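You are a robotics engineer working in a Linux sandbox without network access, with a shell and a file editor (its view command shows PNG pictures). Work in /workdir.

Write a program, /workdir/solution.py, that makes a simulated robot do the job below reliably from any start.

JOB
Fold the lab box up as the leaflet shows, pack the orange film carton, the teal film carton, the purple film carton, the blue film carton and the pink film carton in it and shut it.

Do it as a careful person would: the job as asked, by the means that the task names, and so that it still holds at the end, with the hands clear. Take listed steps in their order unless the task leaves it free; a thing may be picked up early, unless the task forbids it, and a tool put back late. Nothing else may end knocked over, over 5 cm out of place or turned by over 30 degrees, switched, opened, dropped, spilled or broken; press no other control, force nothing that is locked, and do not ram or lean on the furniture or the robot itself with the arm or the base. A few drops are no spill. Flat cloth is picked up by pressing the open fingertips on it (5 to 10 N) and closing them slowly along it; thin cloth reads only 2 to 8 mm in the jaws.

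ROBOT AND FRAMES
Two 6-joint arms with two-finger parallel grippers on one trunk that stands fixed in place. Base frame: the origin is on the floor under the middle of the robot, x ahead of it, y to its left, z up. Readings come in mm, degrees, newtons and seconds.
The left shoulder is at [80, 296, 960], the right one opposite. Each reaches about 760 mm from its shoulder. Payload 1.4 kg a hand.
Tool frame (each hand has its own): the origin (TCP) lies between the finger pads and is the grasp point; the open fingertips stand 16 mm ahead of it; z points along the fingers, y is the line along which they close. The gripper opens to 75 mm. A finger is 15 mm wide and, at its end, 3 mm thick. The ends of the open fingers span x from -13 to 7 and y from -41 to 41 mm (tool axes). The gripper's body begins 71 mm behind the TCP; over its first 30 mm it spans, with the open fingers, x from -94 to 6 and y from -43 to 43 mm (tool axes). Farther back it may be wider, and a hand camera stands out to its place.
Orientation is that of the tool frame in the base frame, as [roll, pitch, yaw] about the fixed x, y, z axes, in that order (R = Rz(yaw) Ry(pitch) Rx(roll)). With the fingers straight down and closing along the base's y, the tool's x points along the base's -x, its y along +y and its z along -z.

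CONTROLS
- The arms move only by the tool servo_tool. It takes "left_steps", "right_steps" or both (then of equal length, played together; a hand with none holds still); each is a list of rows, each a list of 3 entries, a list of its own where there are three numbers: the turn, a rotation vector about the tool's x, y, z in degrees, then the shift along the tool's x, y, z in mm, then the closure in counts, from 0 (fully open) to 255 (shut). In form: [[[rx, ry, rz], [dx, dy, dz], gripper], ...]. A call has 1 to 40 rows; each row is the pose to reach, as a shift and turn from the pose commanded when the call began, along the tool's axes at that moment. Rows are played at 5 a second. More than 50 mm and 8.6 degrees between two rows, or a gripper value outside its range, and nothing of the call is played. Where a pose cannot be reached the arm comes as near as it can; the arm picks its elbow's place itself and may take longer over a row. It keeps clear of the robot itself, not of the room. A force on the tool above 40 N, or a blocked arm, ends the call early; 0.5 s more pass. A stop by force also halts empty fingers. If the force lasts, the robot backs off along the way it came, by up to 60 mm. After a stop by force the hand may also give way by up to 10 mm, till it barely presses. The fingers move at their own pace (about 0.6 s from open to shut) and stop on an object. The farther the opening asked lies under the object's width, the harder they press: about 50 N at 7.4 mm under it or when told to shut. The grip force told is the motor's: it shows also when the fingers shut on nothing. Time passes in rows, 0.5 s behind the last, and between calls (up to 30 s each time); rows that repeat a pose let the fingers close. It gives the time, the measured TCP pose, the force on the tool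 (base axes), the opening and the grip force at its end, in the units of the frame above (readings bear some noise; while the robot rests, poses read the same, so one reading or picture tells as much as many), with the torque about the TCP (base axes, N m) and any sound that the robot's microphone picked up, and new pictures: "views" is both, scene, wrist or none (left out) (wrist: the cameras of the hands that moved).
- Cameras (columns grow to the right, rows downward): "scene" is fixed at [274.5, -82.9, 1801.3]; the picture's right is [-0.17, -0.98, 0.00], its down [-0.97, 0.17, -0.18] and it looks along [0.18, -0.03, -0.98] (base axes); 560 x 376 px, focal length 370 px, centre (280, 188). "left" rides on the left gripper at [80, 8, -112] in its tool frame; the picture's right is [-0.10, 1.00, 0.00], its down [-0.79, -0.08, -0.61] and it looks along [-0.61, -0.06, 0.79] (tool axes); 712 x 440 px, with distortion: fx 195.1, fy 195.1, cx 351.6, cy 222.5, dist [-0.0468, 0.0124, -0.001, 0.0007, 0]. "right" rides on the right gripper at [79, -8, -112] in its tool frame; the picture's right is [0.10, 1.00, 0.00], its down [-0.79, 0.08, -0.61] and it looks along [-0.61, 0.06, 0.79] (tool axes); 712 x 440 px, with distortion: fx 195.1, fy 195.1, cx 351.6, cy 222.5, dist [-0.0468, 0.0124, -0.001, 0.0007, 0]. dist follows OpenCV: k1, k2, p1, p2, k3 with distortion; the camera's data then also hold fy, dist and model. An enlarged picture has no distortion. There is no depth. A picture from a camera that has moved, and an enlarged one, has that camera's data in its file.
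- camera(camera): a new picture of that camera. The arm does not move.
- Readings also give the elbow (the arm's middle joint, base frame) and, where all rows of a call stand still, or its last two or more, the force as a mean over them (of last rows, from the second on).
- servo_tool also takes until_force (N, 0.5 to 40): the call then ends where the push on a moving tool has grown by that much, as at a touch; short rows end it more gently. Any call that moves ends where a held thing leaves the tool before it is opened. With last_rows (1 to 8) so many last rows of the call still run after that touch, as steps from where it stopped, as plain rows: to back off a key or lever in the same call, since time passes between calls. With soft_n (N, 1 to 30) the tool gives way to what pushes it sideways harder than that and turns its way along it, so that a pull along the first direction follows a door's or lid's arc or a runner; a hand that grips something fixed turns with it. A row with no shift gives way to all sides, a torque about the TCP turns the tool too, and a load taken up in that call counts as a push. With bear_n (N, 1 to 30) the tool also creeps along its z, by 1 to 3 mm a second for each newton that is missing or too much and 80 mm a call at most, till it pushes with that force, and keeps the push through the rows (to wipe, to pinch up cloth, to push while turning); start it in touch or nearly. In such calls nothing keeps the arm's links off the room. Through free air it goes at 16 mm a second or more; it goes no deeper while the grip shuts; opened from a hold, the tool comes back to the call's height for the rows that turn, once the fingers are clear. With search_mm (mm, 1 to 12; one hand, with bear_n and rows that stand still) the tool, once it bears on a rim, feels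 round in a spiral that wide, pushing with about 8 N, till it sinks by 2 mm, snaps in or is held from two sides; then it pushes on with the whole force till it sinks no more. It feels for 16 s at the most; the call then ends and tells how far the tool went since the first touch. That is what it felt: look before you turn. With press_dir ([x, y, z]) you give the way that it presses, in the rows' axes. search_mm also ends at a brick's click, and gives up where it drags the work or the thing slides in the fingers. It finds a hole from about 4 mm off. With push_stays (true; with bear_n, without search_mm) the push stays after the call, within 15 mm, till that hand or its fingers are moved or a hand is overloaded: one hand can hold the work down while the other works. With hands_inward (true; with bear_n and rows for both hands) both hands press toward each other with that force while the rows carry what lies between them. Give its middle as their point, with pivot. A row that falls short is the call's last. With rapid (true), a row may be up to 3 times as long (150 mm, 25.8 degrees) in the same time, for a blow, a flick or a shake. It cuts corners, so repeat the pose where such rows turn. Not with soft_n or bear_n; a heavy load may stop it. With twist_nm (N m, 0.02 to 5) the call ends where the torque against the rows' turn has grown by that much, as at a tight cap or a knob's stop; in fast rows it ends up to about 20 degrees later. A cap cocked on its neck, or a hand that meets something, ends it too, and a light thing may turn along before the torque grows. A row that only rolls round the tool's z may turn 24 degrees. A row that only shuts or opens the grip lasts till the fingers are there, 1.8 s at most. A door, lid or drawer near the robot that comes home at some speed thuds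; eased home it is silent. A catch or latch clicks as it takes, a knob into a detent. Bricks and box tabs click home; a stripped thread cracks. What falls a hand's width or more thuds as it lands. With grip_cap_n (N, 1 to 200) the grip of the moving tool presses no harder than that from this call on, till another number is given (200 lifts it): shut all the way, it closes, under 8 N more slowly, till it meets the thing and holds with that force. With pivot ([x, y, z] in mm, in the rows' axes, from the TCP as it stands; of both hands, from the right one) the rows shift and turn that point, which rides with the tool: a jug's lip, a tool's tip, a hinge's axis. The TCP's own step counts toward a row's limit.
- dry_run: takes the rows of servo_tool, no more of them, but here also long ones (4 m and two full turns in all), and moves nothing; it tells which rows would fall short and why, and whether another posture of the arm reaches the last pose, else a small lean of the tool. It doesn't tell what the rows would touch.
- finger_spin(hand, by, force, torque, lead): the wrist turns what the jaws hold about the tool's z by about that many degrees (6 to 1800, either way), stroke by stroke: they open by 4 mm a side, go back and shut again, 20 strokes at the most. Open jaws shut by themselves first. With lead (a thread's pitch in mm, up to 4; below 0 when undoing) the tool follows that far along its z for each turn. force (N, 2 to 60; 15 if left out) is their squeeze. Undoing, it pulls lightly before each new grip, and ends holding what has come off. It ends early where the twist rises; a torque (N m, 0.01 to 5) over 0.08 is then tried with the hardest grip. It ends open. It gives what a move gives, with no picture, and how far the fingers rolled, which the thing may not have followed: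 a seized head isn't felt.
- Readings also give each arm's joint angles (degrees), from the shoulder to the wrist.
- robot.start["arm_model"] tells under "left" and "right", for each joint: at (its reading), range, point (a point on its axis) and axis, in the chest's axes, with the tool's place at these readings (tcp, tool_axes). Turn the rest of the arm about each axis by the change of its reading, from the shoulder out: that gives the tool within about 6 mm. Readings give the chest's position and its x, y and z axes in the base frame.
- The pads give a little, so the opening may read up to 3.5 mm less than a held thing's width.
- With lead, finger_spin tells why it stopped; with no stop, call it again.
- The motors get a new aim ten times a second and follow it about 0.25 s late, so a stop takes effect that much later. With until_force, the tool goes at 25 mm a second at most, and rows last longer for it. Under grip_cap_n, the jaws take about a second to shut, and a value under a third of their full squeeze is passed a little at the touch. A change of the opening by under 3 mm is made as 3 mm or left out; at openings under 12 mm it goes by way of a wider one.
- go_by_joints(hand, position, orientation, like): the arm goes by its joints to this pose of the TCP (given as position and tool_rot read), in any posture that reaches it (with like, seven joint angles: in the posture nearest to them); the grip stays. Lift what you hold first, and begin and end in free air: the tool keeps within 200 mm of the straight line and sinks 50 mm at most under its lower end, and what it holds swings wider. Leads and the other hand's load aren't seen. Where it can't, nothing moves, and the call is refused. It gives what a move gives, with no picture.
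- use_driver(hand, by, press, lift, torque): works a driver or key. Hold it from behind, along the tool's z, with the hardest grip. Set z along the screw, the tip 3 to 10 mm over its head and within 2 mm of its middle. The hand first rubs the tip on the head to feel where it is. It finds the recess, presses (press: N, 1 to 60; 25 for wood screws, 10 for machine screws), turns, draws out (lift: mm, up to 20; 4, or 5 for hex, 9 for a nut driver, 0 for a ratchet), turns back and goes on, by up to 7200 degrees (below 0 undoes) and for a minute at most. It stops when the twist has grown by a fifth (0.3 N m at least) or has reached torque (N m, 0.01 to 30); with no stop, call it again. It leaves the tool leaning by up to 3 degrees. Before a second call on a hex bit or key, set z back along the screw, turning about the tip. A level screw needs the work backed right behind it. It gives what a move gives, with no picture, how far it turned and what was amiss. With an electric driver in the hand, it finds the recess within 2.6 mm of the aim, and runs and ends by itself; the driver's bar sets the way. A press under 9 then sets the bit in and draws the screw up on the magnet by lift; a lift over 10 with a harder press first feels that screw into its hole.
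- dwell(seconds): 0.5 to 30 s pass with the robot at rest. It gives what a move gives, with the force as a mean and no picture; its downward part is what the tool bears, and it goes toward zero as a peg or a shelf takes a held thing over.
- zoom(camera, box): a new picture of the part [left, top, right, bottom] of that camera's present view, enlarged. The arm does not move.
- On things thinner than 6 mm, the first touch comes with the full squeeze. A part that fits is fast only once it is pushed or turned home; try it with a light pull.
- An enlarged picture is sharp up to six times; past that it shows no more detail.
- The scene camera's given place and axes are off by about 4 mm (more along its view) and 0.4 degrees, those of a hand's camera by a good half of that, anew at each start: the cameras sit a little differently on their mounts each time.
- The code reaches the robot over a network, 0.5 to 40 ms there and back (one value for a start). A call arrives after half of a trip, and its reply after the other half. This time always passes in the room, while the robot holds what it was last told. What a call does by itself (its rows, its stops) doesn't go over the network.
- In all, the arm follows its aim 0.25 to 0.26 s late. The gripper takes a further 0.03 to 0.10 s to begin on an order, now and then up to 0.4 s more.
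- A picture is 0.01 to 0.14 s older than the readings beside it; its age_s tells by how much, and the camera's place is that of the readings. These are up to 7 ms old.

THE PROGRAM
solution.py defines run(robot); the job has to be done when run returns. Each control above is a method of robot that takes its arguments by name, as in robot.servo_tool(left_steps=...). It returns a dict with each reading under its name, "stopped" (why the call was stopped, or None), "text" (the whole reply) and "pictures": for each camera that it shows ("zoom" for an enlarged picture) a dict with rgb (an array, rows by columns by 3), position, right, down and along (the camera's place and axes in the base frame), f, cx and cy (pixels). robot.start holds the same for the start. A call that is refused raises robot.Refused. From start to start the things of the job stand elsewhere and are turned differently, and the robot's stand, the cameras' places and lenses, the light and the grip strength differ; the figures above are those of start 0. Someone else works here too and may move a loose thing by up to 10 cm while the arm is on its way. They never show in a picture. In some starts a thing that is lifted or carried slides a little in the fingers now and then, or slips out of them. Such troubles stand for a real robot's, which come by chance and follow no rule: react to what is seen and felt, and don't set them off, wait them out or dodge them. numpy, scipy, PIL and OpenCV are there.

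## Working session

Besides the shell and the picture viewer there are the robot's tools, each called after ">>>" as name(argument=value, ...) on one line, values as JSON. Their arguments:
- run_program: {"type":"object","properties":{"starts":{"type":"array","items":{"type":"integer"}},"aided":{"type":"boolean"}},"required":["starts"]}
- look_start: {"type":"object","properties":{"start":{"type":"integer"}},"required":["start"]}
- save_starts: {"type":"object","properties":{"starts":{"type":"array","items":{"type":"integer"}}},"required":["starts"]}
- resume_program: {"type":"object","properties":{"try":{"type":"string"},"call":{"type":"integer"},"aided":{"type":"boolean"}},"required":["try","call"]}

Start 0 reads:
time_s: 0.0
left_position: [320.6, 230.7, 1014.7]
left_tool_rot: [-179.7, -0.1, 180.0]
left_contact_force: [0.5, -0.2, 0.1]
left_wrist_torque: [0.0, -0.01, -0.03]
left_opening: 75.0
left_grip_force: 0.0
left_joint angles: [12.7, 9.3, 0.0, 86.7, 84.0, 89.6, 12.6]
left_elbow: [120.9, 285.9, 1221.0]
right_position: [352.6, -485.3, 951.2]
right_tool_rot: [-179.5, 0.3, 179.4]
right_contact_force: [-0.3, -0.1, -0.2]
right_wrist_torque: [0.0, 0.01, 0.0]
right_opening: 75.0
right_grip_force: 0.0
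right_joint angles: [-28.8, 24.7, 0.0, 81.0, 73.9, 90.3, -28.2]
right_elbow: [174.0, -363.1, 1200.0]
chest position: [0.1, -0.1, 959.9]
chest axes: [[1.0, 0.0004, 0.0], [-0.0004, 1.0, 0.0], [0.0, 0.0, 1.0]]
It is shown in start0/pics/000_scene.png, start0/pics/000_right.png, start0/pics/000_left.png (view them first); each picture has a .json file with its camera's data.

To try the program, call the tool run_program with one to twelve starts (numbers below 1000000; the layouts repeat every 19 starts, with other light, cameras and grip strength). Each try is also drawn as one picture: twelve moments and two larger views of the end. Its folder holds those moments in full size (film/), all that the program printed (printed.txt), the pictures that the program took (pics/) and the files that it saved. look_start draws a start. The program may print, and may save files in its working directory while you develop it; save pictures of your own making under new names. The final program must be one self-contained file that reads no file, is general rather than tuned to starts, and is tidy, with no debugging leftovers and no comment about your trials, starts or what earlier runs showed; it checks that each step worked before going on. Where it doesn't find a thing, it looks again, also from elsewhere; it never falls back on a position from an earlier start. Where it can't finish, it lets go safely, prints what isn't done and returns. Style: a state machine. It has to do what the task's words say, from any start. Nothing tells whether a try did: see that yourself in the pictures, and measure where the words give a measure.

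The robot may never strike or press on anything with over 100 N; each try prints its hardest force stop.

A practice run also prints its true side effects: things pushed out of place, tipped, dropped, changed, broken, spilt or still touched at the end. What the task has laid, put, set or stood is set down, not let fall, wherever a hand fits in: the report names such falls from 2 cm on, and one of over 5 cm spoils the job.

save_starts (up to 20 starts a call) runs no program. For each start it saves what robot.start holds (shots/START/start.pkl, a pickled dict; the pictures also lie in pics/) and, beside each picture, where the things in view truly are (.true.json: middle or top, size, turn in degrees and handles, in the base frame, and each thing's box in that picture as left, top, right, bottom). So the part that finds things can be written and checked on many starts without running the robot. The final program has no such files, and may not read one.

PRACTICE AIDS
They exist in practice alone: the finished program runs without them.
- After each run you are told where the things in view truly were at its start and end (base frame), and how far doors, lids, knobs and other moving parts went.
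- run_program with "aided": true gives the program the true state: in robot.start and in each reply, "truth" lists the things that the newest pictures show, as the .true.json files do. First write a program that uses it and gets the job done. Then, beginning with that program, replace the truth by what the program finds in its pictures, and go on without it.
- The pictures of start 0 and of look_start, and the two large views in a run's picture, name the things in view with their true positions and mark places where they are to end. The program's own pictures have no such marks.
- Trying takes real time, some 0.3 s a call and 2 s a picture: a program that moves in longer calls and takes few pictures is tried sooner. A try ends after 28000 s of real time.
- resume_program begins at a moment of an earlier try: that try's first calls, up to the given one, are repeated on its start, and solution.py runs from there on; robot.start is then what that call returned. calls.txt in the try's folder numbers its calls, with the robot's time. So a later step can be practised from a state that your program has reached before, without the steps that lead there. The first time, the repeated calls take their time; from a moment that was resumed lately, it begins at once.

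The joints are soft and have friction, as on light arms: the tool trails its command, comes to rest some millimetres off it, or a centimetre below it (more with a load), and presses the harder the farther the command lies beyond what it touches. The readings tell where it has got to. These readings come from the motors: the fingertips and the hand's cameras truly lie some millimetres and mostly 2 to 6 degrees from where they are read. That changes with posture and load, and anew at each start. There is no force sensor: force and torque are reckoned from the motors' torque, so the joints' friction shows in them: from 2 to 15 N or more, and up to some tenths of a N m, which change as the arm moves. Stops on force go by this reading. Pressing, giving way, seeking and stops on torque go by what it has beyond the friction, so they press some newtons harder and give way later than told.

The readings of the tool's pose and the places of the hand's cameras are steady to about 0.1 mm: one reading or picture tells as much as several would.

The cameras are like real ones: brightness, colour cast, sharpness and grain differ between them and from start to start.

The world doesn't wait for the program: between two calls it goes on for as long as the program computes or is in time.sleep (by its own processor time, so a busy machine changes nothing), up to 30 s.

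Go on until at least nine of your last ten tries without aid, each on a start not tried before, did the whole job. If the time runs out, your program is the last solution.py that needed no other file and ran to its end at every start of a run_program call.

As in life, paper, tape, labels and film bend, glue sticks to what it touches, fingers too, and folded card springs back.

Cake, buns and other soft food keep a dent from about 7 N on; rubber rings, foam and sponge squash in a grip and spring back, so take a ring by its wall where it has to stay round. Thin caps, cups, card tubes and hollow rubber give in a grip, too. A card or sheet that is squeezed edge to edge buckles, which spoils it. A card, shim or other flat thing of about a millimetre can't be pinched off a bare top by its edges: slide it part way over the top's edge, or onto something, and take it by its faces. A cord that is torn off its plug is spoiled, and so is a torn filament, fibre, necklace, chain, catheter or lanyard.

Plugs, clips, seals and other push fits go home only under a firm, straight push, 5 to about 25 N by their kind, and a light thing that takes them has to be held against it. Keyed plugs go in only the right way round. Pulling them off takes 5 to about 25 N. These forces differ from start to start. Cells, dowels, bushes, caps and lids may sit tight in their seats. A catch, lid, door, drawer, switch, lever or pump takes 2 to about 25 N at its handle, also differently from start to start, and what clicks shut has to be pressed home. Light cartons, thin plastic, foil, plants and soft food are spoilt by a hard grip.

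```bash
cd /workdir && ls -laR . | head -50 && cat start0/pics/*.json; nproc; free -g; python3 -c "import cv2, scipy, numpy; print(cv2.__version__, scipy.__version__, numpy.__version__)"
```

```text
.:
total 16
drwxr-xr-x  4 agent agent 4096 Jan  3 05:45 .
drwxr-xr-x 22 root  root  4096 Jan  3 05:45 ..
drwxr-xr-x  2 agent agent 4096 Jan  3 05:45 pics
drwxr-xr-x  3 agent agent 4096 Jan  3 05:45 start0

./pics:
total 8
drwxr-xr-x 2 agent agent 4096 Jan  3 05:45 .
drwxr-xr-x 4 agent agent 4096 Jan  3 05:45 ..

./start0:
total 12
drwxr-xr-x 3 agent agent 4096 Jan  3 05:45 .
drwxr-xr-x 4 agent agent 4096 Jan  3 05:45 ..
drwxr-xr-x 2 agent agent 4096 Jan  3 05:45 pics

./start0/pics:
total 1100
drwxr-xr-x 2 agent agent   4096 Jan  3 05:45 .
drwxr-xr-x 3 agent agent   4096 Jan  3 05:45 ..
-rw-r--r-- 1 agent agent    276 Jan  1  1970 000_left.json
-rw-r--r-- 1 agent agent 440130 Jan  1  1970 000_left.png
-rw-r--r-- 1 agent agent    274 Jan  1  1970 000_right.json
-rw-r--r-- 1 agent agent 342897 Jan  1  1970 000_right.png
-rw-r--r-- 1 agent agent    195 Jan  1  1970 000_scene.json
-rw-r--r-- 1 agent agent 315789 Jan  1  1970 000_scene.png
{"position": [240.7, 237.9, 1125.5], "right": [0.0979, 0.9952, -0.0049], "down": [0.7877, -0.0745, 0.6116], "along": [0.6082, -0.0637, -0.7912], "f": 195.1, "cx": 351.6, "cy": 222.5, "fy": 195.1, "dist": [-0.0468, 0.0124, -0.001, 0.0007, 0], "model": "radial", "age_s": 0.102}{"position": [270.9, -490.5, 1063.3], "right": [-0.0874, 0.9961, -0.0081], "down": [0.7849, 0.0739, 0.6152], "along": [0.6134, 0.0474, -0.7883], "f": 195.1, "cx": 351.6, "cy": 222.5, "fy": 195.1, "dist": [-0.0468, 0.0124, -0.001, 0.0007, 0], "model": "radial", "age_s": 0.1}{"position": [274.5, -82.9, 1801.3], "right": [-0.173, -0.9849, 0.0], "down": [-0.9691, 0.1702, -0.1784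], "along": [0.1757, -0.0309, -0.984], "f": 370.0, "cx": 280.0, "cy": 188.0, "age_s": 0.115}2
               total        used        free      shared  buff/cache   available
Mem:               3           0           3           0           0           3
Swap:              0           0           0
4.12.0 1.16.1 2.3.5
```

View /workdir/start0/pics/000_scene.png

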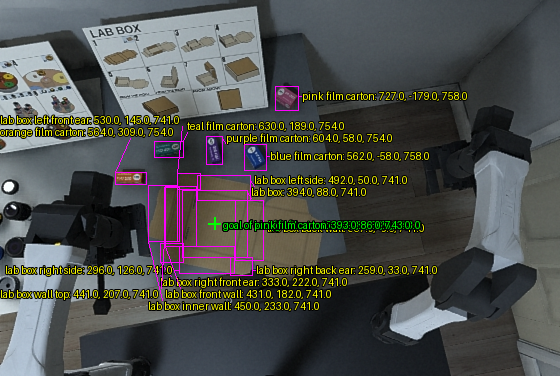

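View /workdir/start0/pics/000_right.png

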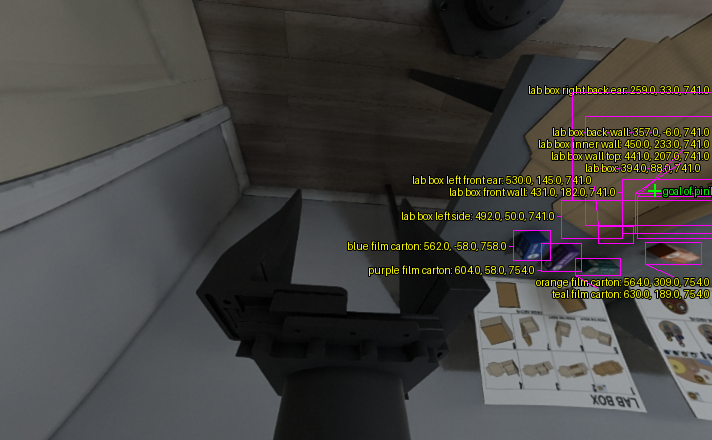

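View /workdir/start0/pics/000_left.png

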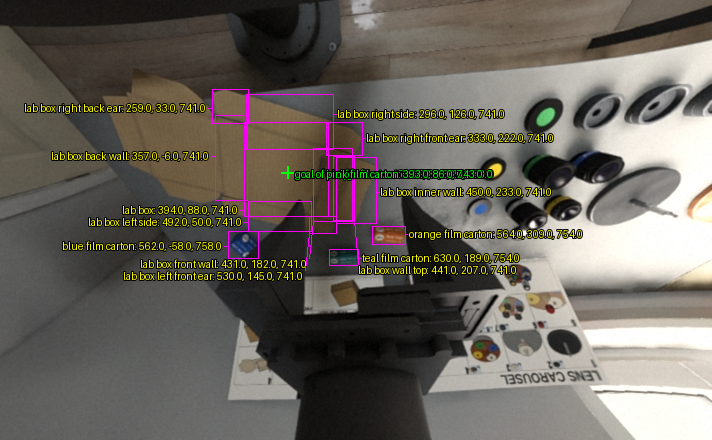

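>>> save_starts(starts=[0,1,2,3,4,5,6,7,8,9,10,11,12,13,14,15,16,17,18])

```text
shots/0: start.pkl, pics/000_scene.true.json, pics/000_right.true.json, pics/000_left.true.json
shots/1: start.pkl, pics/000_scene.true.json, pics/000_right.true.json, pics/000_left.true.json
shots/2: start.pkl, pics/000_scene.true.json, pics/000_right.true.json, pics/000_left.true.json
shots/3: start.pkl, pics/000_scene.true.json, pics/000_right.true.json, pics/000_left.true.json
shots/4: start.pkl, pics/000_scene.true.json, pics/000_right.true.json, pics/000_left.true.json
shots/5: start.pkl, pics/000_scene.true.json, pics/000_right.true.json, pics/000_left.true.json
shots/6: start.pkl, pics/000_scene.true.json, pics/000_right.true.json, pics/000_left.true.json
shots/7: start.pkl, pics/000_scene.true.json, pics/000_right.true.json, pics/000_left.true.json
shots/8: start.pkl, pics/000_scene.true.json, pics/000_right.true.json, pics/000_left.true.json
shots/9: start.pkl, pics/000_scene.true.json, pics/000_right.true.json, pics/000_left.true.json
shots/10: start.pkl, pics/000_scene.true.json, pics/000_right.true.json, pics/000_left.true.json
shots/11: start.pkl, pics/000_scene.true.json, pics/000_right.true.json, pics/000_left.true.json
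shots/12: start.pkl, pics/000_scene.true.json, pics/000_right.true.json, pics/000_left.true.json
shots/13: start.pkl, pics/000_scene.true.json, pics/000_right.true.json, pics/000_left.true.json
shots/14: start.pkl, pics/000_scene.true.json, pics/000_right.true.json, pics/000_left.true.json
shots/15: start.pkl, pics/000_scene.true.json, pics/000_right.true.json, pics/000_left.true.json
shots/16: start.pkl, pics/000_scene.true.json, pics/000_right.true.json, pics/000_left.true.json
shots/17: start.pkl, pics/000_scene.true.json, pics/000_right.true.json, pics/000_left.true.json
shots/18: start.pkl, pics/000_scene.true.json, pics/000_right.true.json, pics/000_left.true.json
```

```bash
cd /workdir && cat > solution.py <<'EOF'
from PIL import Image
def run(robot):
    print({k:v for k,v in robot.start.items() if k not in ('pictures',)})
    for i,b in enumerate([[75,0,285,125],[85,20,180,75],[170,10,265,65],[95,55,190,115],[180,45,275,115],[135,160,335,290],[100,70,310,200]]):
        r=robot.zoom(camera='scene',box=b)
        print(r['text'])
        p=r['pictures']['zoom']
        print({k:v for k,v in p.items() if k!='rgb'}, p['rgb'].shape)
EOF
```

```text
(no output)
```

>>> run_program(starts=[0], aided=true)

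```text
start 0: the program ran to its end; ended at 0 s after 7 calls; force stops 0; side effects: none; picture: runs/002_start0/film.png
truly, at the start (base frame, mm): lab box middle [394.0, 88.0, 741.0], turned 159.0 degrees; orange film carton middle [564.0, 309.0, 754.0], turned -103.0 degrees; lab box inside top [393.0, 86.0, 743.0], turned 159.0 degrees; teal film carton middle [630.0, 189.0, 754.0], turned -91.0 degrees; purple film carton middle [604.0, 58.0, 754.0], turned 5.0 degrees; blue film carton middle [562.0, -58.0, 758.0], turned 20.0 degrees; pink film carton middle [727.0, -179.0, 758.0], turned 44.0 degrees; lab box right front ear middle [333.0, 222.0, 741.0], turned to -0.0 degrees (shut 90.0, open 0.0); lab box right side middle [296.0, 126.0, 741.0], turned to -0.0 degrees (shut 90.0, open 0.0); lab box front wall middle [431.0, 182.0, 741.0], turned to -0.0 degrees (shut 90.0, open 0.0); lab box wall top middle [441.0, 207.0, 741.0], turned to -0.0 degrees (shut 90.0, open 0.0); lab box inner wall middle [450.0, 233.0, 741.0], turned to 0.0 degrees (shut 90.0, open 0.0); lab box right back ear middle [259.0, 33.0, 741.0], turned to 0.0 degrees (shut 90.0, open 0.0); lab box left front ear middle [530.0, 145.0, 741.0], turned to -0.0 degrees (shut 90.0, open 0.0); lab box back wall middle [357.0, -6.0, 741.0], turned to -0.0 degrees (shut 90.0, open 0.0); lab box left side middle [492.0, 50.0, 741.0], turned to -0.0 degrees (shut 90.0, open 0.0)
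truly, at the end (base frame, mm): lab box middle [394.0, 88.0, 741.0], turned 159.0 degrees; orange film carton middle [564.0, 309.0, 754.0], turned -103.0 degrees; lab box inside top [393.0, 86.0, 743.0], turned 159.0 degrees; teal film carton middle [630.0, 189.0, 754.0], turned -91.0 degrees; purple film carton middle [604.0, 58.0, 754.0], turned 5.0 degrees; blue film carton middle [562.0, -58.0, 758.0], turned 20.0 degrees; pink film carton middle [727.0, -179.0, 758.0], turned 44.0 degrees; lab box right front ear middle [333.0, 222.0, 741.0], turned to -0.0 degrees (shut 90.0, open 0.0); lab box right side middle [296.0, 126.0, 741.0], turned to -0.0 degrees (shut 90.0, open 0.0); lab box front wall middle [431.0, 182.0, 741.0], turned to -0.0 degrees (shut 90.0, open 0.0); lab box wall top middle [441.0, 207.0, 741.0], turned to -0.0 degrees (shut 90.0, open 0.0); lab box inner wall middle [450.0, 233.0, 741.0], turned to 0.0 degrees (shut 90.0, open 0.0); lab box right back ear middle [259.0, 33.0, 741.0], turned to 0.0 degrees (shut 90.0, open 0.0); lab box left front ear middle [530.0, 145.0, 741.0], turned to -0.0 degrees (shut 90.0, open 0.0); lab box back wall middle [357.0, -6.0, 741.0], turned to -0.0 degrees (shut 90.0, open 0.0); lab box left side middle [492.0, 50.0, 741.0], turned to -0.0 degrees (shut 90.0, open 0.0)
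truly, parts that move: lab box right front ear turns from 90 (shut) to 0 (open) degrees: -0 at the start, -0 to -0 on the way, -0 at the end; lab box right side turns from 90 (shut) to 0 (open) degrees: -0 at the start, -0 to -0 on the way, -0 at the end; lab box front wall turns from 90 (shut) to 0 (open) degrees: -0 at the start, -0 to -0 on the way, -0 at the end; lab box wall top turns from 90 (shut) to 0 (open) degrees: -0 at the start, -0 to -0 on the way, -0 at the end; lab box inner wall turns from 90 (shut) to 0 (open) degrees: 0 at the start, 0 to 0 on the way, 0 at the end; lab box right back ear turns from 90 (shut) to 0 (open) degrees: 0 at the start, 0 to 0 on the way, 0 at the end; lab box left front ear turns from 90 (shut) to 0 (open) degrees: -0 at the start, -0 to -0 on the way, -0 at the end; lab box back wall turns from 90 (shut) to 0 (open) degrees: -0 at the start, -0 to -0 on the way, -0 at the end
39.9], [395.1, -484.0, 231.6], [430.3, -503.4, 158.0], [395.8, -484.7, 122.3]], 'axis': [[0.0, 0.0, 1.0], [0.4814, 0.8765, 0.0], [0.0, 0.0, 0.0], [0.4814, 0.8765, 0.0], [0.4814, 0.8765, 0.0], [-0.8765, 0.4814, -0.0084], [0.0047, -0.0088, -1.0]], 'slides': [False, False, False, False, False, False, False], 'tcp': [352.4, -485.4, -8.9], 'tool_axes': [[-0.9999, 0.0103, -0.0048], [0.0104, 0.9999, -0.0088], [0.0047, -0.0088, -1.0]]}}}
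2.67 times; it has an f, cx and cy of its own
{'position': array([ 274.5,  -82.9, 1801.3]), 'right': array([-0.173 , -0.9849,  0.    ]), 'down': array([-0.9691,  0.1702, -0.1784]), 'along': array([ 0.1757, -0.0309, -0.984 ]), 'f': 986.6, 'cx': 546.7, 'cy': 501.3, 'age_s': 0.109} (376, 560, 3)
5.89 times; it has an f, cx and cy of its own
{'position': array([ 274.5,  -82.9, 1801.3]), 'right': array([-0.173 , -0.9849,  0.    ]), 'down': array([-0.9691,  0.1702, -0.1784]), 'along': array([ 0.1757, -0.0309, -0.984 ]), 'f': 2181.0, 'cx': 1149.5, 'cy': 1016.2, 'age_s': 0.092} (376, 560, 3)
5.89 times; it has an f, cx and cy of its own
{'position': array([ 274.5,  -82.9, 1801.3]), 'right': array([-0.173 , -0.9849,  0.    ]), 'down': array([-0.9691,  0.1702, -0.1784]), 'along': array([ 0.1757, -0.0309, -0.984 ]), 'f': 2181.0, 'cx': 648.4, 'cy': 1075.2, 'age_s': 0.109} (376, 560, 3)
5.89 times; it has an f, cx and cy of its own
{'position': array([ 274.5,  -82.9, 1801.3]), 'right': array([-0.173 , -0.9849,  0.    ]), 'down': array([-0.9691,  0.1702, -0.1784]), 'along': array([ 0.1757, -0.0309, -0.984 ]), 'f': 2181.0, 'cx': 1090.5, 'cy': 795.2, 'age_s': 0.115} (376, 560, 3)
5.37 times; it has an f, cx and cy of its own
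{'position': array([ 274.5,  -82.9, 1801.3]), 'right': array([-0.173 , -0.9849,  0.    ]), 'down': array([-0.9691,  0.1702, -0.1784]), 'along': array([ 0.1757, -0.0309, -0.984 ]), 'f': 1987.4, 'cx': 562.0, 'cy': 768.1, 'age_s': 0.099} (376, 560, 3)
2.80 times; it has an f, cx and cy of its own
{'position': array([ 274.5,  -82.9, 1801.3]), 'right': array([-0.173 , -0.9849,  0.    ]), 'down': array([-0.9691,  0.1702, -0.1784]), 'along': array([ 0.1757, -0.0309, -0.984 ]), 'f': 1036.0, 'cx': 406.0, 'cy': 84.4, 'age_s': 0.105} (376, 560, 3)
2.67 times; it has an f, cx and cy of its own
{'position': array([ 274.5,  -82.9, 1801.3]), 'right': array([-0.173 , -0.9849,  0.    ]), 'down': array([-0.9691,  0.1702, -0.1784]), 'along': array([ 0.1757, -0.0309, -0.984 ]), 'f': 986.6, 'cx': 480.0, 'cy': 329.3, 'age_s': 0.122} (376, 560, 3)
```

```bash
cd /workdir && ls -R runs | head -50; cat runs/002_start0/printed.txt | head -c 9000; echo; cat shots/0/pics/000_scene.true.json
```

```text
runs:
002_start0

runs/002_start0:
calls.txt
film
film.png
pics
printed.txt
solution.py

runs/002_start0/film:
00_0s.png
01_0s.png
02_0s.png
03_0s.png
04_0s.png
05_0s.png
06_0s.png
07_0s.png
08_0s.png
09_0s.png
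10_0s.png
11_0s.png

runs/002_start0/pics:
000_left.json
000_left.png
000_right.json
000_right.png
000_scene.json
000_scene.png
001_zoom.json
001_zoom.png
002_zoom.json
002_zoom.png
003_zoom.json
003_zoom.png
004_zoom.json
004_zoom.png
005_zoom.json
005_zoom.png
006_zoom.json
006_zoom.png
007_zoom.json
007_zoom.png
{'stopped': None, 'text': 'time_s: 0.0\nleft_position: [320.6, 230.7, 1014.7]\nleft_tool_rot: [-179.7, -0.1, 180.0]\nleft_contact_force: [0.5, -0.2, 0.1]\nleft_wrist_torque: [0.0, -0.01, -0.03]\nleft_opening: 75.0\nleft_grip_force: 0.0\nleft_joint angles: [12.7, 9.3, 0.0, 86.7, 84.0, 89.6, 12.6]\nleft_elbow: [120.9, 285.9, 1221.0]\nright_position: [352.6, -485.3, 951.2]\nright_tool_rot: [-179.5, 0.3, 179.4]\nright_contact_force: [-0.3, -0.1, -0.2]\nright_wrist_torque: [0.0, 0.01, 0.0]\nright_opening: 75.0\nright_grip_force: 0.0\nright_joint angles: [-28.8, 24.7, 0.0, 81.0, 73.9, 90.3, -28.2]\nright_elbow: [174.0, -363.1, 1200.0]\nchest position: [0.1, -0.1, 959.9]\nchest axes: [[1.0, 0.0004, 0.0], [-0.0004, 1.0, 0.0], [0.0, 0.0, 1.0]]', 'time_s': 0.0, 'left_position': [320.6, 230.7, 1014.7], 'left_tool_rot': [-179.7, -0.1, 180.0], 'left_contact_force': [0.5, -0.2, 0.1], 'left_wrist_torque': [0.0, -0.01, -0.03], 'left_opening': 75.0, 'left_grip_force': 0.0, 'left_joint angles': [12.7, 9.3, 0.0, 86.7, 84.0, 89.6, 12.6], 'left_elbow': [120.9, 285.9, 1221.0], 'right_position': [352.6, -485.3, 951.2], 'right_tool_rot': [-179.5, 0.3, 179.4], 'right_contact_force': [-0.3, -0.1, -0.2], 'right_wrist_torque': [0.0, 0.01, 0.0], 'right_opening': 75.0, 'right_grip_force': 0.0, 'right_joint angles': [-28.8, 24.7, 0.0, 81.0, 73.9, 90.3, -28.2], 'right_elbow': [174.0, -363.1, 1200.0], 'chest position': [0.1, -0.1, 959.9], 'chest axes': [[1.0, 0.0004, 0.0], [-0.0004, 1.0, 0.0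], [0.0, 0.0, 1.0]], 'truth': [{'name': 'lab box', 'centre': [394.0, 88.0, 741.0], 'size': [163.0, 153.0, 3.0], 'yaw': 159.0, 'tilt': 0, 'foot_top_z': [740.0, 743.0]}, {'name': 'orange film carton', 'centre': [564.0, 309.0, 754.0], 'size': [75.0, 28.0, 28.0], 'yaw': -103.0, 'tilt': 0, 'foot_top_z': [740.0, 768.0]}, {'name': 'lab box inside', 'top': [393.0, 86.0, 743.0], 'size': [136.0, 116.0], 'yaw': 159.0}, {'name': 'teal film carton', 'centre': [630.0, 189.0, 754.0], 'size': [75.0, 28.0, 28.0], 'yaw': -91.0, 'tilt': 0, 'foot_top_z': [740.0, 768.0]}, {'name': 'purple film carton', 'centre': [604.0, 58.0, 754.0], 'size': [75.0, 28.0, 28.0], 'yaw': 5.0, 'tilt': 0, 'foot_top_z': [740.0, 768.0]}, {'name': 'blue film carton', 'centre': [562.0, -58.0, 758.0], 'size': [58.0, 37.0, 37.0], 'yaw': 20.0, 'tilt': 0, 'foot_top_z': [740.0, 777.0]}, {'name': 'pink film carton', 'centre': [727.0, -179.0, 758.0], 'size': [58.0, 37.0, 37.0], 'yaw': 44.0, 'tilt': 0, 'foot_top_z': [740.0, 777.0]}, {'name': 'lab box right front ear', 'centre': [333.0, 222.0, 741.0], 'handles': [[345.0, 241.0, 741.0]], 'moves': 'turns', 'axis': [0.93, -0.36, 0.0], 'pivot': [322.0, 195.0, 741.0], 'now': -0.0, 'shut_open': [90.0, 0.0]}, {'name': 'lab box right side', 'centre': [296.0, 126.0, 741.0], 'moves': 'turns', 'axis': [0.36, 0.93, 0.0], 'pivot': [318.0, 118.0, 741.0], 'now': -0.0, 'shut_open': [90.0, 0.0]}, {'name': 'lab box front wall', 'centre': [431.0, 182.0, 741.0], 'moves': 'turns', 'axis': [0.93, -0.36, 0.0], 'pivot': [422.0, 159.0, 741.0], 'now': -0.0, 'shut_open': [90.0, 0.0]}, {'name': 'lab box wall top', 'centre': [441.0, 207.0, 741.0], 'moves': 'turns', 'axis': [0.93, -0.36, 0.0], 'pivot': [439.0, 204.0, 741.0], 'now': -0.0, 'shut_open': [90.0, 0.0]}, {'name': 'lab box inner wall', 'centre':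 [450.0, 233.0, 741.0], 'handles': [[456.0, 247.0, 741.0]], 'moves': 'turns', 'axis': [0.93, -0.36, 0.0], 'pivot': [442.0, 210.0, 741.0], 'now': 0.0, 'shut_open': [90.0, 0.0]}, {'name': 'lab box right back ear', 'centre': [259.0, 33.0, 741.0], 'handles': [[256.0, 12.0, 741.0]], 'moves': 'turns', 'axis': [-0.93, 0.36, 0.0], 'pivot': [268.0, 58.0, 741.0], 'now': 0.0, 'shut_open': [90.0, 0.0]}, {'name': 'lab box left front ear', 'centre': [530.0, 145.0, 741.0], 'handles': [[529.0, 170.0, 741.0]], 'moves': 'turns', 'axis': [0.93, -0.36, 0.0], 'pivot': [520.0, 118.0, 741.0], 'now': -0.0, 'shut_open': [90.0, 0.0]}, {'name': 'lab box back wall', 'centre': [357.0, -6.0, 741.0], 'moves': 'turns', 'axis': [-0.93, 0.36, 0.0], 'pivot': [366.0, 17.0, 741.0], 'now': -0.0, 'shut_open': [90.0, 0.0]}, {'name': 'lab box left side', 'centre': [492.0, 50.0, 741.0], 'moves': 'turns', 'axis': [-0.36, -0.93, 0.0], 'pivot': [470.0, 58.0, 741.0], 'now': -0.0, 'shut_open': [90.0, 0.0]}], 'arm_model': {'left': {'at': [12.68, 9.31, 0.0, 86.66, 84.03, 89.64, 12.63], 'range': [[-148.0, 173.0], [-88.0, 118.0], [0.0, 0.0], [2.0, 175.0], [-88.0, 88.0], [2.0, 178.0], [-118.0, 118.0]], 'point': [[60.0, 300.0, -40.9], [79.5, 295.6, 0.0], [79.5, 295.6, 0.0], [121.2, 286.2, 260.5], [365.0, 231.3, 294.7], [403.5, 222.7, 220.8], [364.9, 231.1, 185.4]], 'axis': [[0.0, 0.0, -1.0], [0.2196, 0.9756, 0.0], [0.0, 0.0, 0.0], [0.2196, 0.9756, 0.0], [0.2196, 0.9756, 0.0], [0.9756, -0.2196, 0.0001], [0.0013, 0.0061, 1.0]], 'slides': [False, False, False, False, False, False, False], 'tcp': [320.8, 230.4, 54.5], 'tool_axes': [[-1.0, 0.0009, 0.0013], [0.0009, 1.0, -0.0061], [-0.0013, -0.0061, -1.0]]}, 'right': {'at': [-28.78, 24.67, 0.0, 80.97, 73.88, 90.31, -28.19], 'range': [[-148.0, 173.0], [-88.0, 118.0], [0.0, 0.0],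 [2.0, 175.0], [-88.0, 88.0], [2.0, 178.0], [-118.0, 118.0]], 'point': [[60.0, -300.0, -40.9], [77.5, -309.6, 0.0], [77.5, -309.6, 0.0], [174.1, -362.7, 239.9], [395.1, -484.0, 231.6], [430.3, -503.4, 158.0], [395.8, -484.7, 122.3]], 'axis': [[0.0, 0.0, 1.0], [0.4814, 0.8765, 0.0], [0.0, 0.0, 0.0], [0.4814, 0.8765, 0.0], [0.4814, 0.8765, 0.0], [-0.8765, 0.4814, -0.0084], [0.0047, -0.0088, -1.0]], 'slides': [False, False, False, False, False, False, False], 'tcp': [352.4, -485.4, -8.9], 'tool_axes': [[-0.9999, 0.0103, -0.0048], [0.0104, 0.9999, -0.0088], [0.0047, -0.0088, -1.0]]}}}
2.67 times; it has an f, cx and cy of its own
{'position': array([ 274.5,  -82.9, 1801.3]), 'right': array([-0.173 , -0.9849,  0.    ]), 'down': array([-0.9691,  0.1702, -0.1784]), 'along': array([ 0.1757, -0.0309, -0.984 ]), 'f': 986.6, 'cx': 546.7, 'cy': 501.3, 'age_s': 0.109} (376, 560, 3)
5.89 times; it has an f, cx and cy of its own
{'position': array([ 274.5,  -82.9, 1801.3]), 'right': array([-0.173 , -0.9849,  0.    ]), 'down': array([-0.9691,  0.1702, -0.1784]), 'along': array([ 0.1757, -0.0309, -0.984 ]), 'f': 2181.0, 'cx': 1149.5, 'cy': 1016.2, 'age_s': 0.092} (376, 560, 3)
5.89 times; it has an f, cx and cy of its own
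{'position': array([ 274.5,  -82.9, 1801.3]), 'right': array([-0.173 , -0.9849,  0.    ]), 'down': array([-0.9691,  0.1702, -0.1784]), 'along': array([ 0.1757, -0.0309, -0.984 ]), 'f': 2181.0, 'cx': 648.4, 'cy': 1075.2, 'age_s': 0.109} (376, 560, 3)
5.89 times; it has an f, cx and cy of its own
{'position': array([ 274.5,  -82.9, 1801.3]), 'right': array([-0.173 , -0.9849,  0.    ]), 'down': array([-0.9691,  0.1702, -0.1784]), 'along': array([ 0.1757, -0.0309, -0.984 ]), 'f': 2181.0, 'cx': 1090.5, 'cy': 795.2, 'age_s': 0.115} (376, 560, 3)
5.37 times; it has an f, cx and cy of its own
{'position': array([ 274.5,  -82.9, 1801.3]), 'right': array([-0.173 , -0.9849,  0.    ]), 'down': array([-0.9691,  0.1702, -0.1784]), 'along': array([ 0.1757, -0.0309, -0.984 ]), 'f': 1987.4, 'cx': 562.0, 'cy': 768.1, 'age_s': 0.099} (376, 560, 3)
2.80 times; it has an f, cx and cy of its own
{'position': array([ 274.5,  -82.9, 1801.3]), 'right': array([-0.173 , -0.9849,  0.    ]), 'down': array([-0.9691,  0.1702, -0.1784]), 'along': array([ 0.1757, -0.0309, -0.984 ]), 'f': 1036.0, 'cx': 406.0, 'cy': 84.4, 'age_s': 0.105} (376, 560, 3)
2.67 times; it has an f, cx and cy of its own
{'position': array([ 274.5,  -82.9, 1801.3]), 'right': array([-0.173 , -0.9849,  0.    ]), 'down': array([-0.9691,  0.1702, -0.1784]), 'along': array([ 0.1757, -0.0309, -0.984 ]), 'f': 986.6, 'cx': 480.0, 'cy': 329.3, 'age_s': 0.122} (376, 560, 3)

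{"time_s": 0.0, "things": [{"name": "lab box", "centre": [394.0, 88.0, 741.0], "size": [163.0, 153.0, 3.0], "yaw": 159.0, "tilt": 0, "foot_top_z": [740.0, 743.0], "box": [182, 190, 247, 257]}, {"name": "orange film carton", "centre": [564.0, 309.0, 754.0], "size": [75.0, 28.0, 28.0], "yaw": -103.0, "tilt": 0, "foot_top_z": [740.0, 768.0], "box": [115, 172, 146, 184]}, {"name": "lab box inside", "top": [393.0, 86.0, 743.0], "size": [136.0, 116.0], "yaw": 159.0}, {"name": "teal film carton", "centre": [630.0, 189.0, 754.0], "size": [75.0, 28.0, 28.0], "yaw": -91.0, "tilt": 0, "foot_top_z": [740.0, 768.0], "box": [154, 141, 183, 157]}, {"name": "purple film carton", "centre": [604.0, 58.0, 754.0], "size": [75.0, 28.0, 28.0], "yaw": 5.0, "tilt": 0, "foot_top_z": [740.0, 768.0], "box": [206, 136, 222, 164]}, {"name": "blue film carton", "centre": [562.0, -58.0, 758.0], "size": [58.0, 37.0, 37.0], "yaw": 20.0, "tilt": 0, "foot_top_z": [740.0, 777.0], "box": [244, 144, 266, 170]}, {"name": "pink film carton", "centre": [727.0, -179.0, 758.0], "size": [58.0, 37.0, 37.0], "yaw": 44.0, "tilt": 0, "foot_top_z": [740.0, 777.0], "box": [275, 86, 298, 110]}, {"name": "lab box right front ear", "centre": [333.0, 222.0, 741.0], "handles": [[345.0, 241.0, 741.0]], "moves": "turns", "axis": [0.93, -0.36, 0.0], "pivot": [322.0, 195.0, 741.0], "now": -0.0, "shut_open": [90.0, 0.0], "box": [160, 243, 183, 262]}, {"name": "lab box right side", "centre": [296.0, 126.0, 741.0], "moves": "turns", "axis": [0.36, 0.93, 0.0], "pivot": [318.0, 118.0, 741.0], "now": -0.0, "shut_open": [90.0, 0.0], "box": [179, 246, 234, 273]}, {"name": "lab box front wall", "centre": [431.0, 182.0, 741.0], "moves": "turns", "axis": [0.93, -0.36, 0.0], "pivot": [422.0, 159.0, 741.0], "now": -0.0, "shut_open": [90.0, 0.0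], "box": [165, 186, 196, 246]}, {"name": "lab box wall top", "centre": [441.0, 207.0, 741.0], "moves": "turns", "axis": [0.93, -0.36, 0.0], "pivot": [439.0, 204.0, 741.0], "now": -0.0, "shut_open": [90.0, 0.0], "box": [164, 187, 179, 241]}, {"name": "lab box inner wall", "centre": [450.0, 233.0, 741.0], "handles": [[456.0, 247.0, 741.0]], "moves": "turns", "axis": [0.93, -0.36, 0.0], "pivot": [442.0, 210.0, 741.0], "now": 0.0, "shut_open": [90.0, 0.0], "box": [148, 185, 177, 241]}, {"name": "lab box right back ear", "centre": [259.0, 33.0, 741.0], "handles": [[256.0, 12.0, 741.0]], "moves": "turns", "axis": [-0.93, 0.36, 0.0], "pivot": [268.0, 58.0, 741.0], "now": 0.0, "shut_open": [90.0, 0.0], "box": [230, 257, 252, 275]}, {"name": "lab box left front ear", "centre": [530.0, 145.0, 741.0], "handles": [[529.0, 170.0, 741.0]], "moves": "turns", "axis": [0.93, -0.36, 0.0], "pivot": [520.0, 118.0, 741.0], "now": -0.0, "shut_open": [90.0, 0.0], "box": [177, 173, 200, 189]}, {"name": "lab box back wall", "centre": [357.0, -6.0, 741.0], "moves": "turns", "axis": [-0.93, 0.36, 0.0], "pivot": [366.0, 17.0, 741.0], "now": -0.0, "shut_open": [90.0, 0.0], "box": [235, 200, 263, 260]}, {"name": "lab box left side", "centre": [492.0, 50.0, 741.0], "moves": "turns", "axis": [-0.36, -0.93, 0.0], "pivot": [470.0, 58.0, 741.0], "now": -0.0, "shut_open": [90.0, 0.0], "box": [197, 175, 250, 200]}]}
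```

```bash
cd /workdir && mkdir -p tools view && cat > tools/mont.py <<'EOF'
import sys
from PIL import Image, ImageDraw
def mont(files,out,cols=2,scale=1.0,label=True):
    ims=[Image.open(f).convert('RGB') for f in files]
    ims=[i.resize((int(i.width*scale),int(i.height*scale)),Image.LANCZOS) for i in ims]
    w=max(i.width for i in ims);h=max(i.height for i in ims)
    rows=(len(ims)+cols-1)//cols
    M=Image.new('RGB',(w*cols,h*rows))
    d=ImageDraw.Draw(M)
    for k,i in enumerate(ims):
        M.paste(i,((k%cols)*w,(k//cols)*h))
        if label: d.text(((k%cols)*w+3,(k//cols)*h+3),'/'.join(files[k].split('/')[-3:]),fill=(255,255,0))
    M.save(out)
if __name__=='__main__':
    mont(sys.argv[4:],sys.argv[1],int(sys.argv[2]),float(sys.argv[3]))
EOF
python3 tools/mont.py view/a.png 2 1.4 runs/002_start0/pics/00[2-5]_zoom.png; python3 tools/mont.py view/b.png 1 2 runs/002_start0/pics/00[67]_zoom.png
```

```text
(no output)
```

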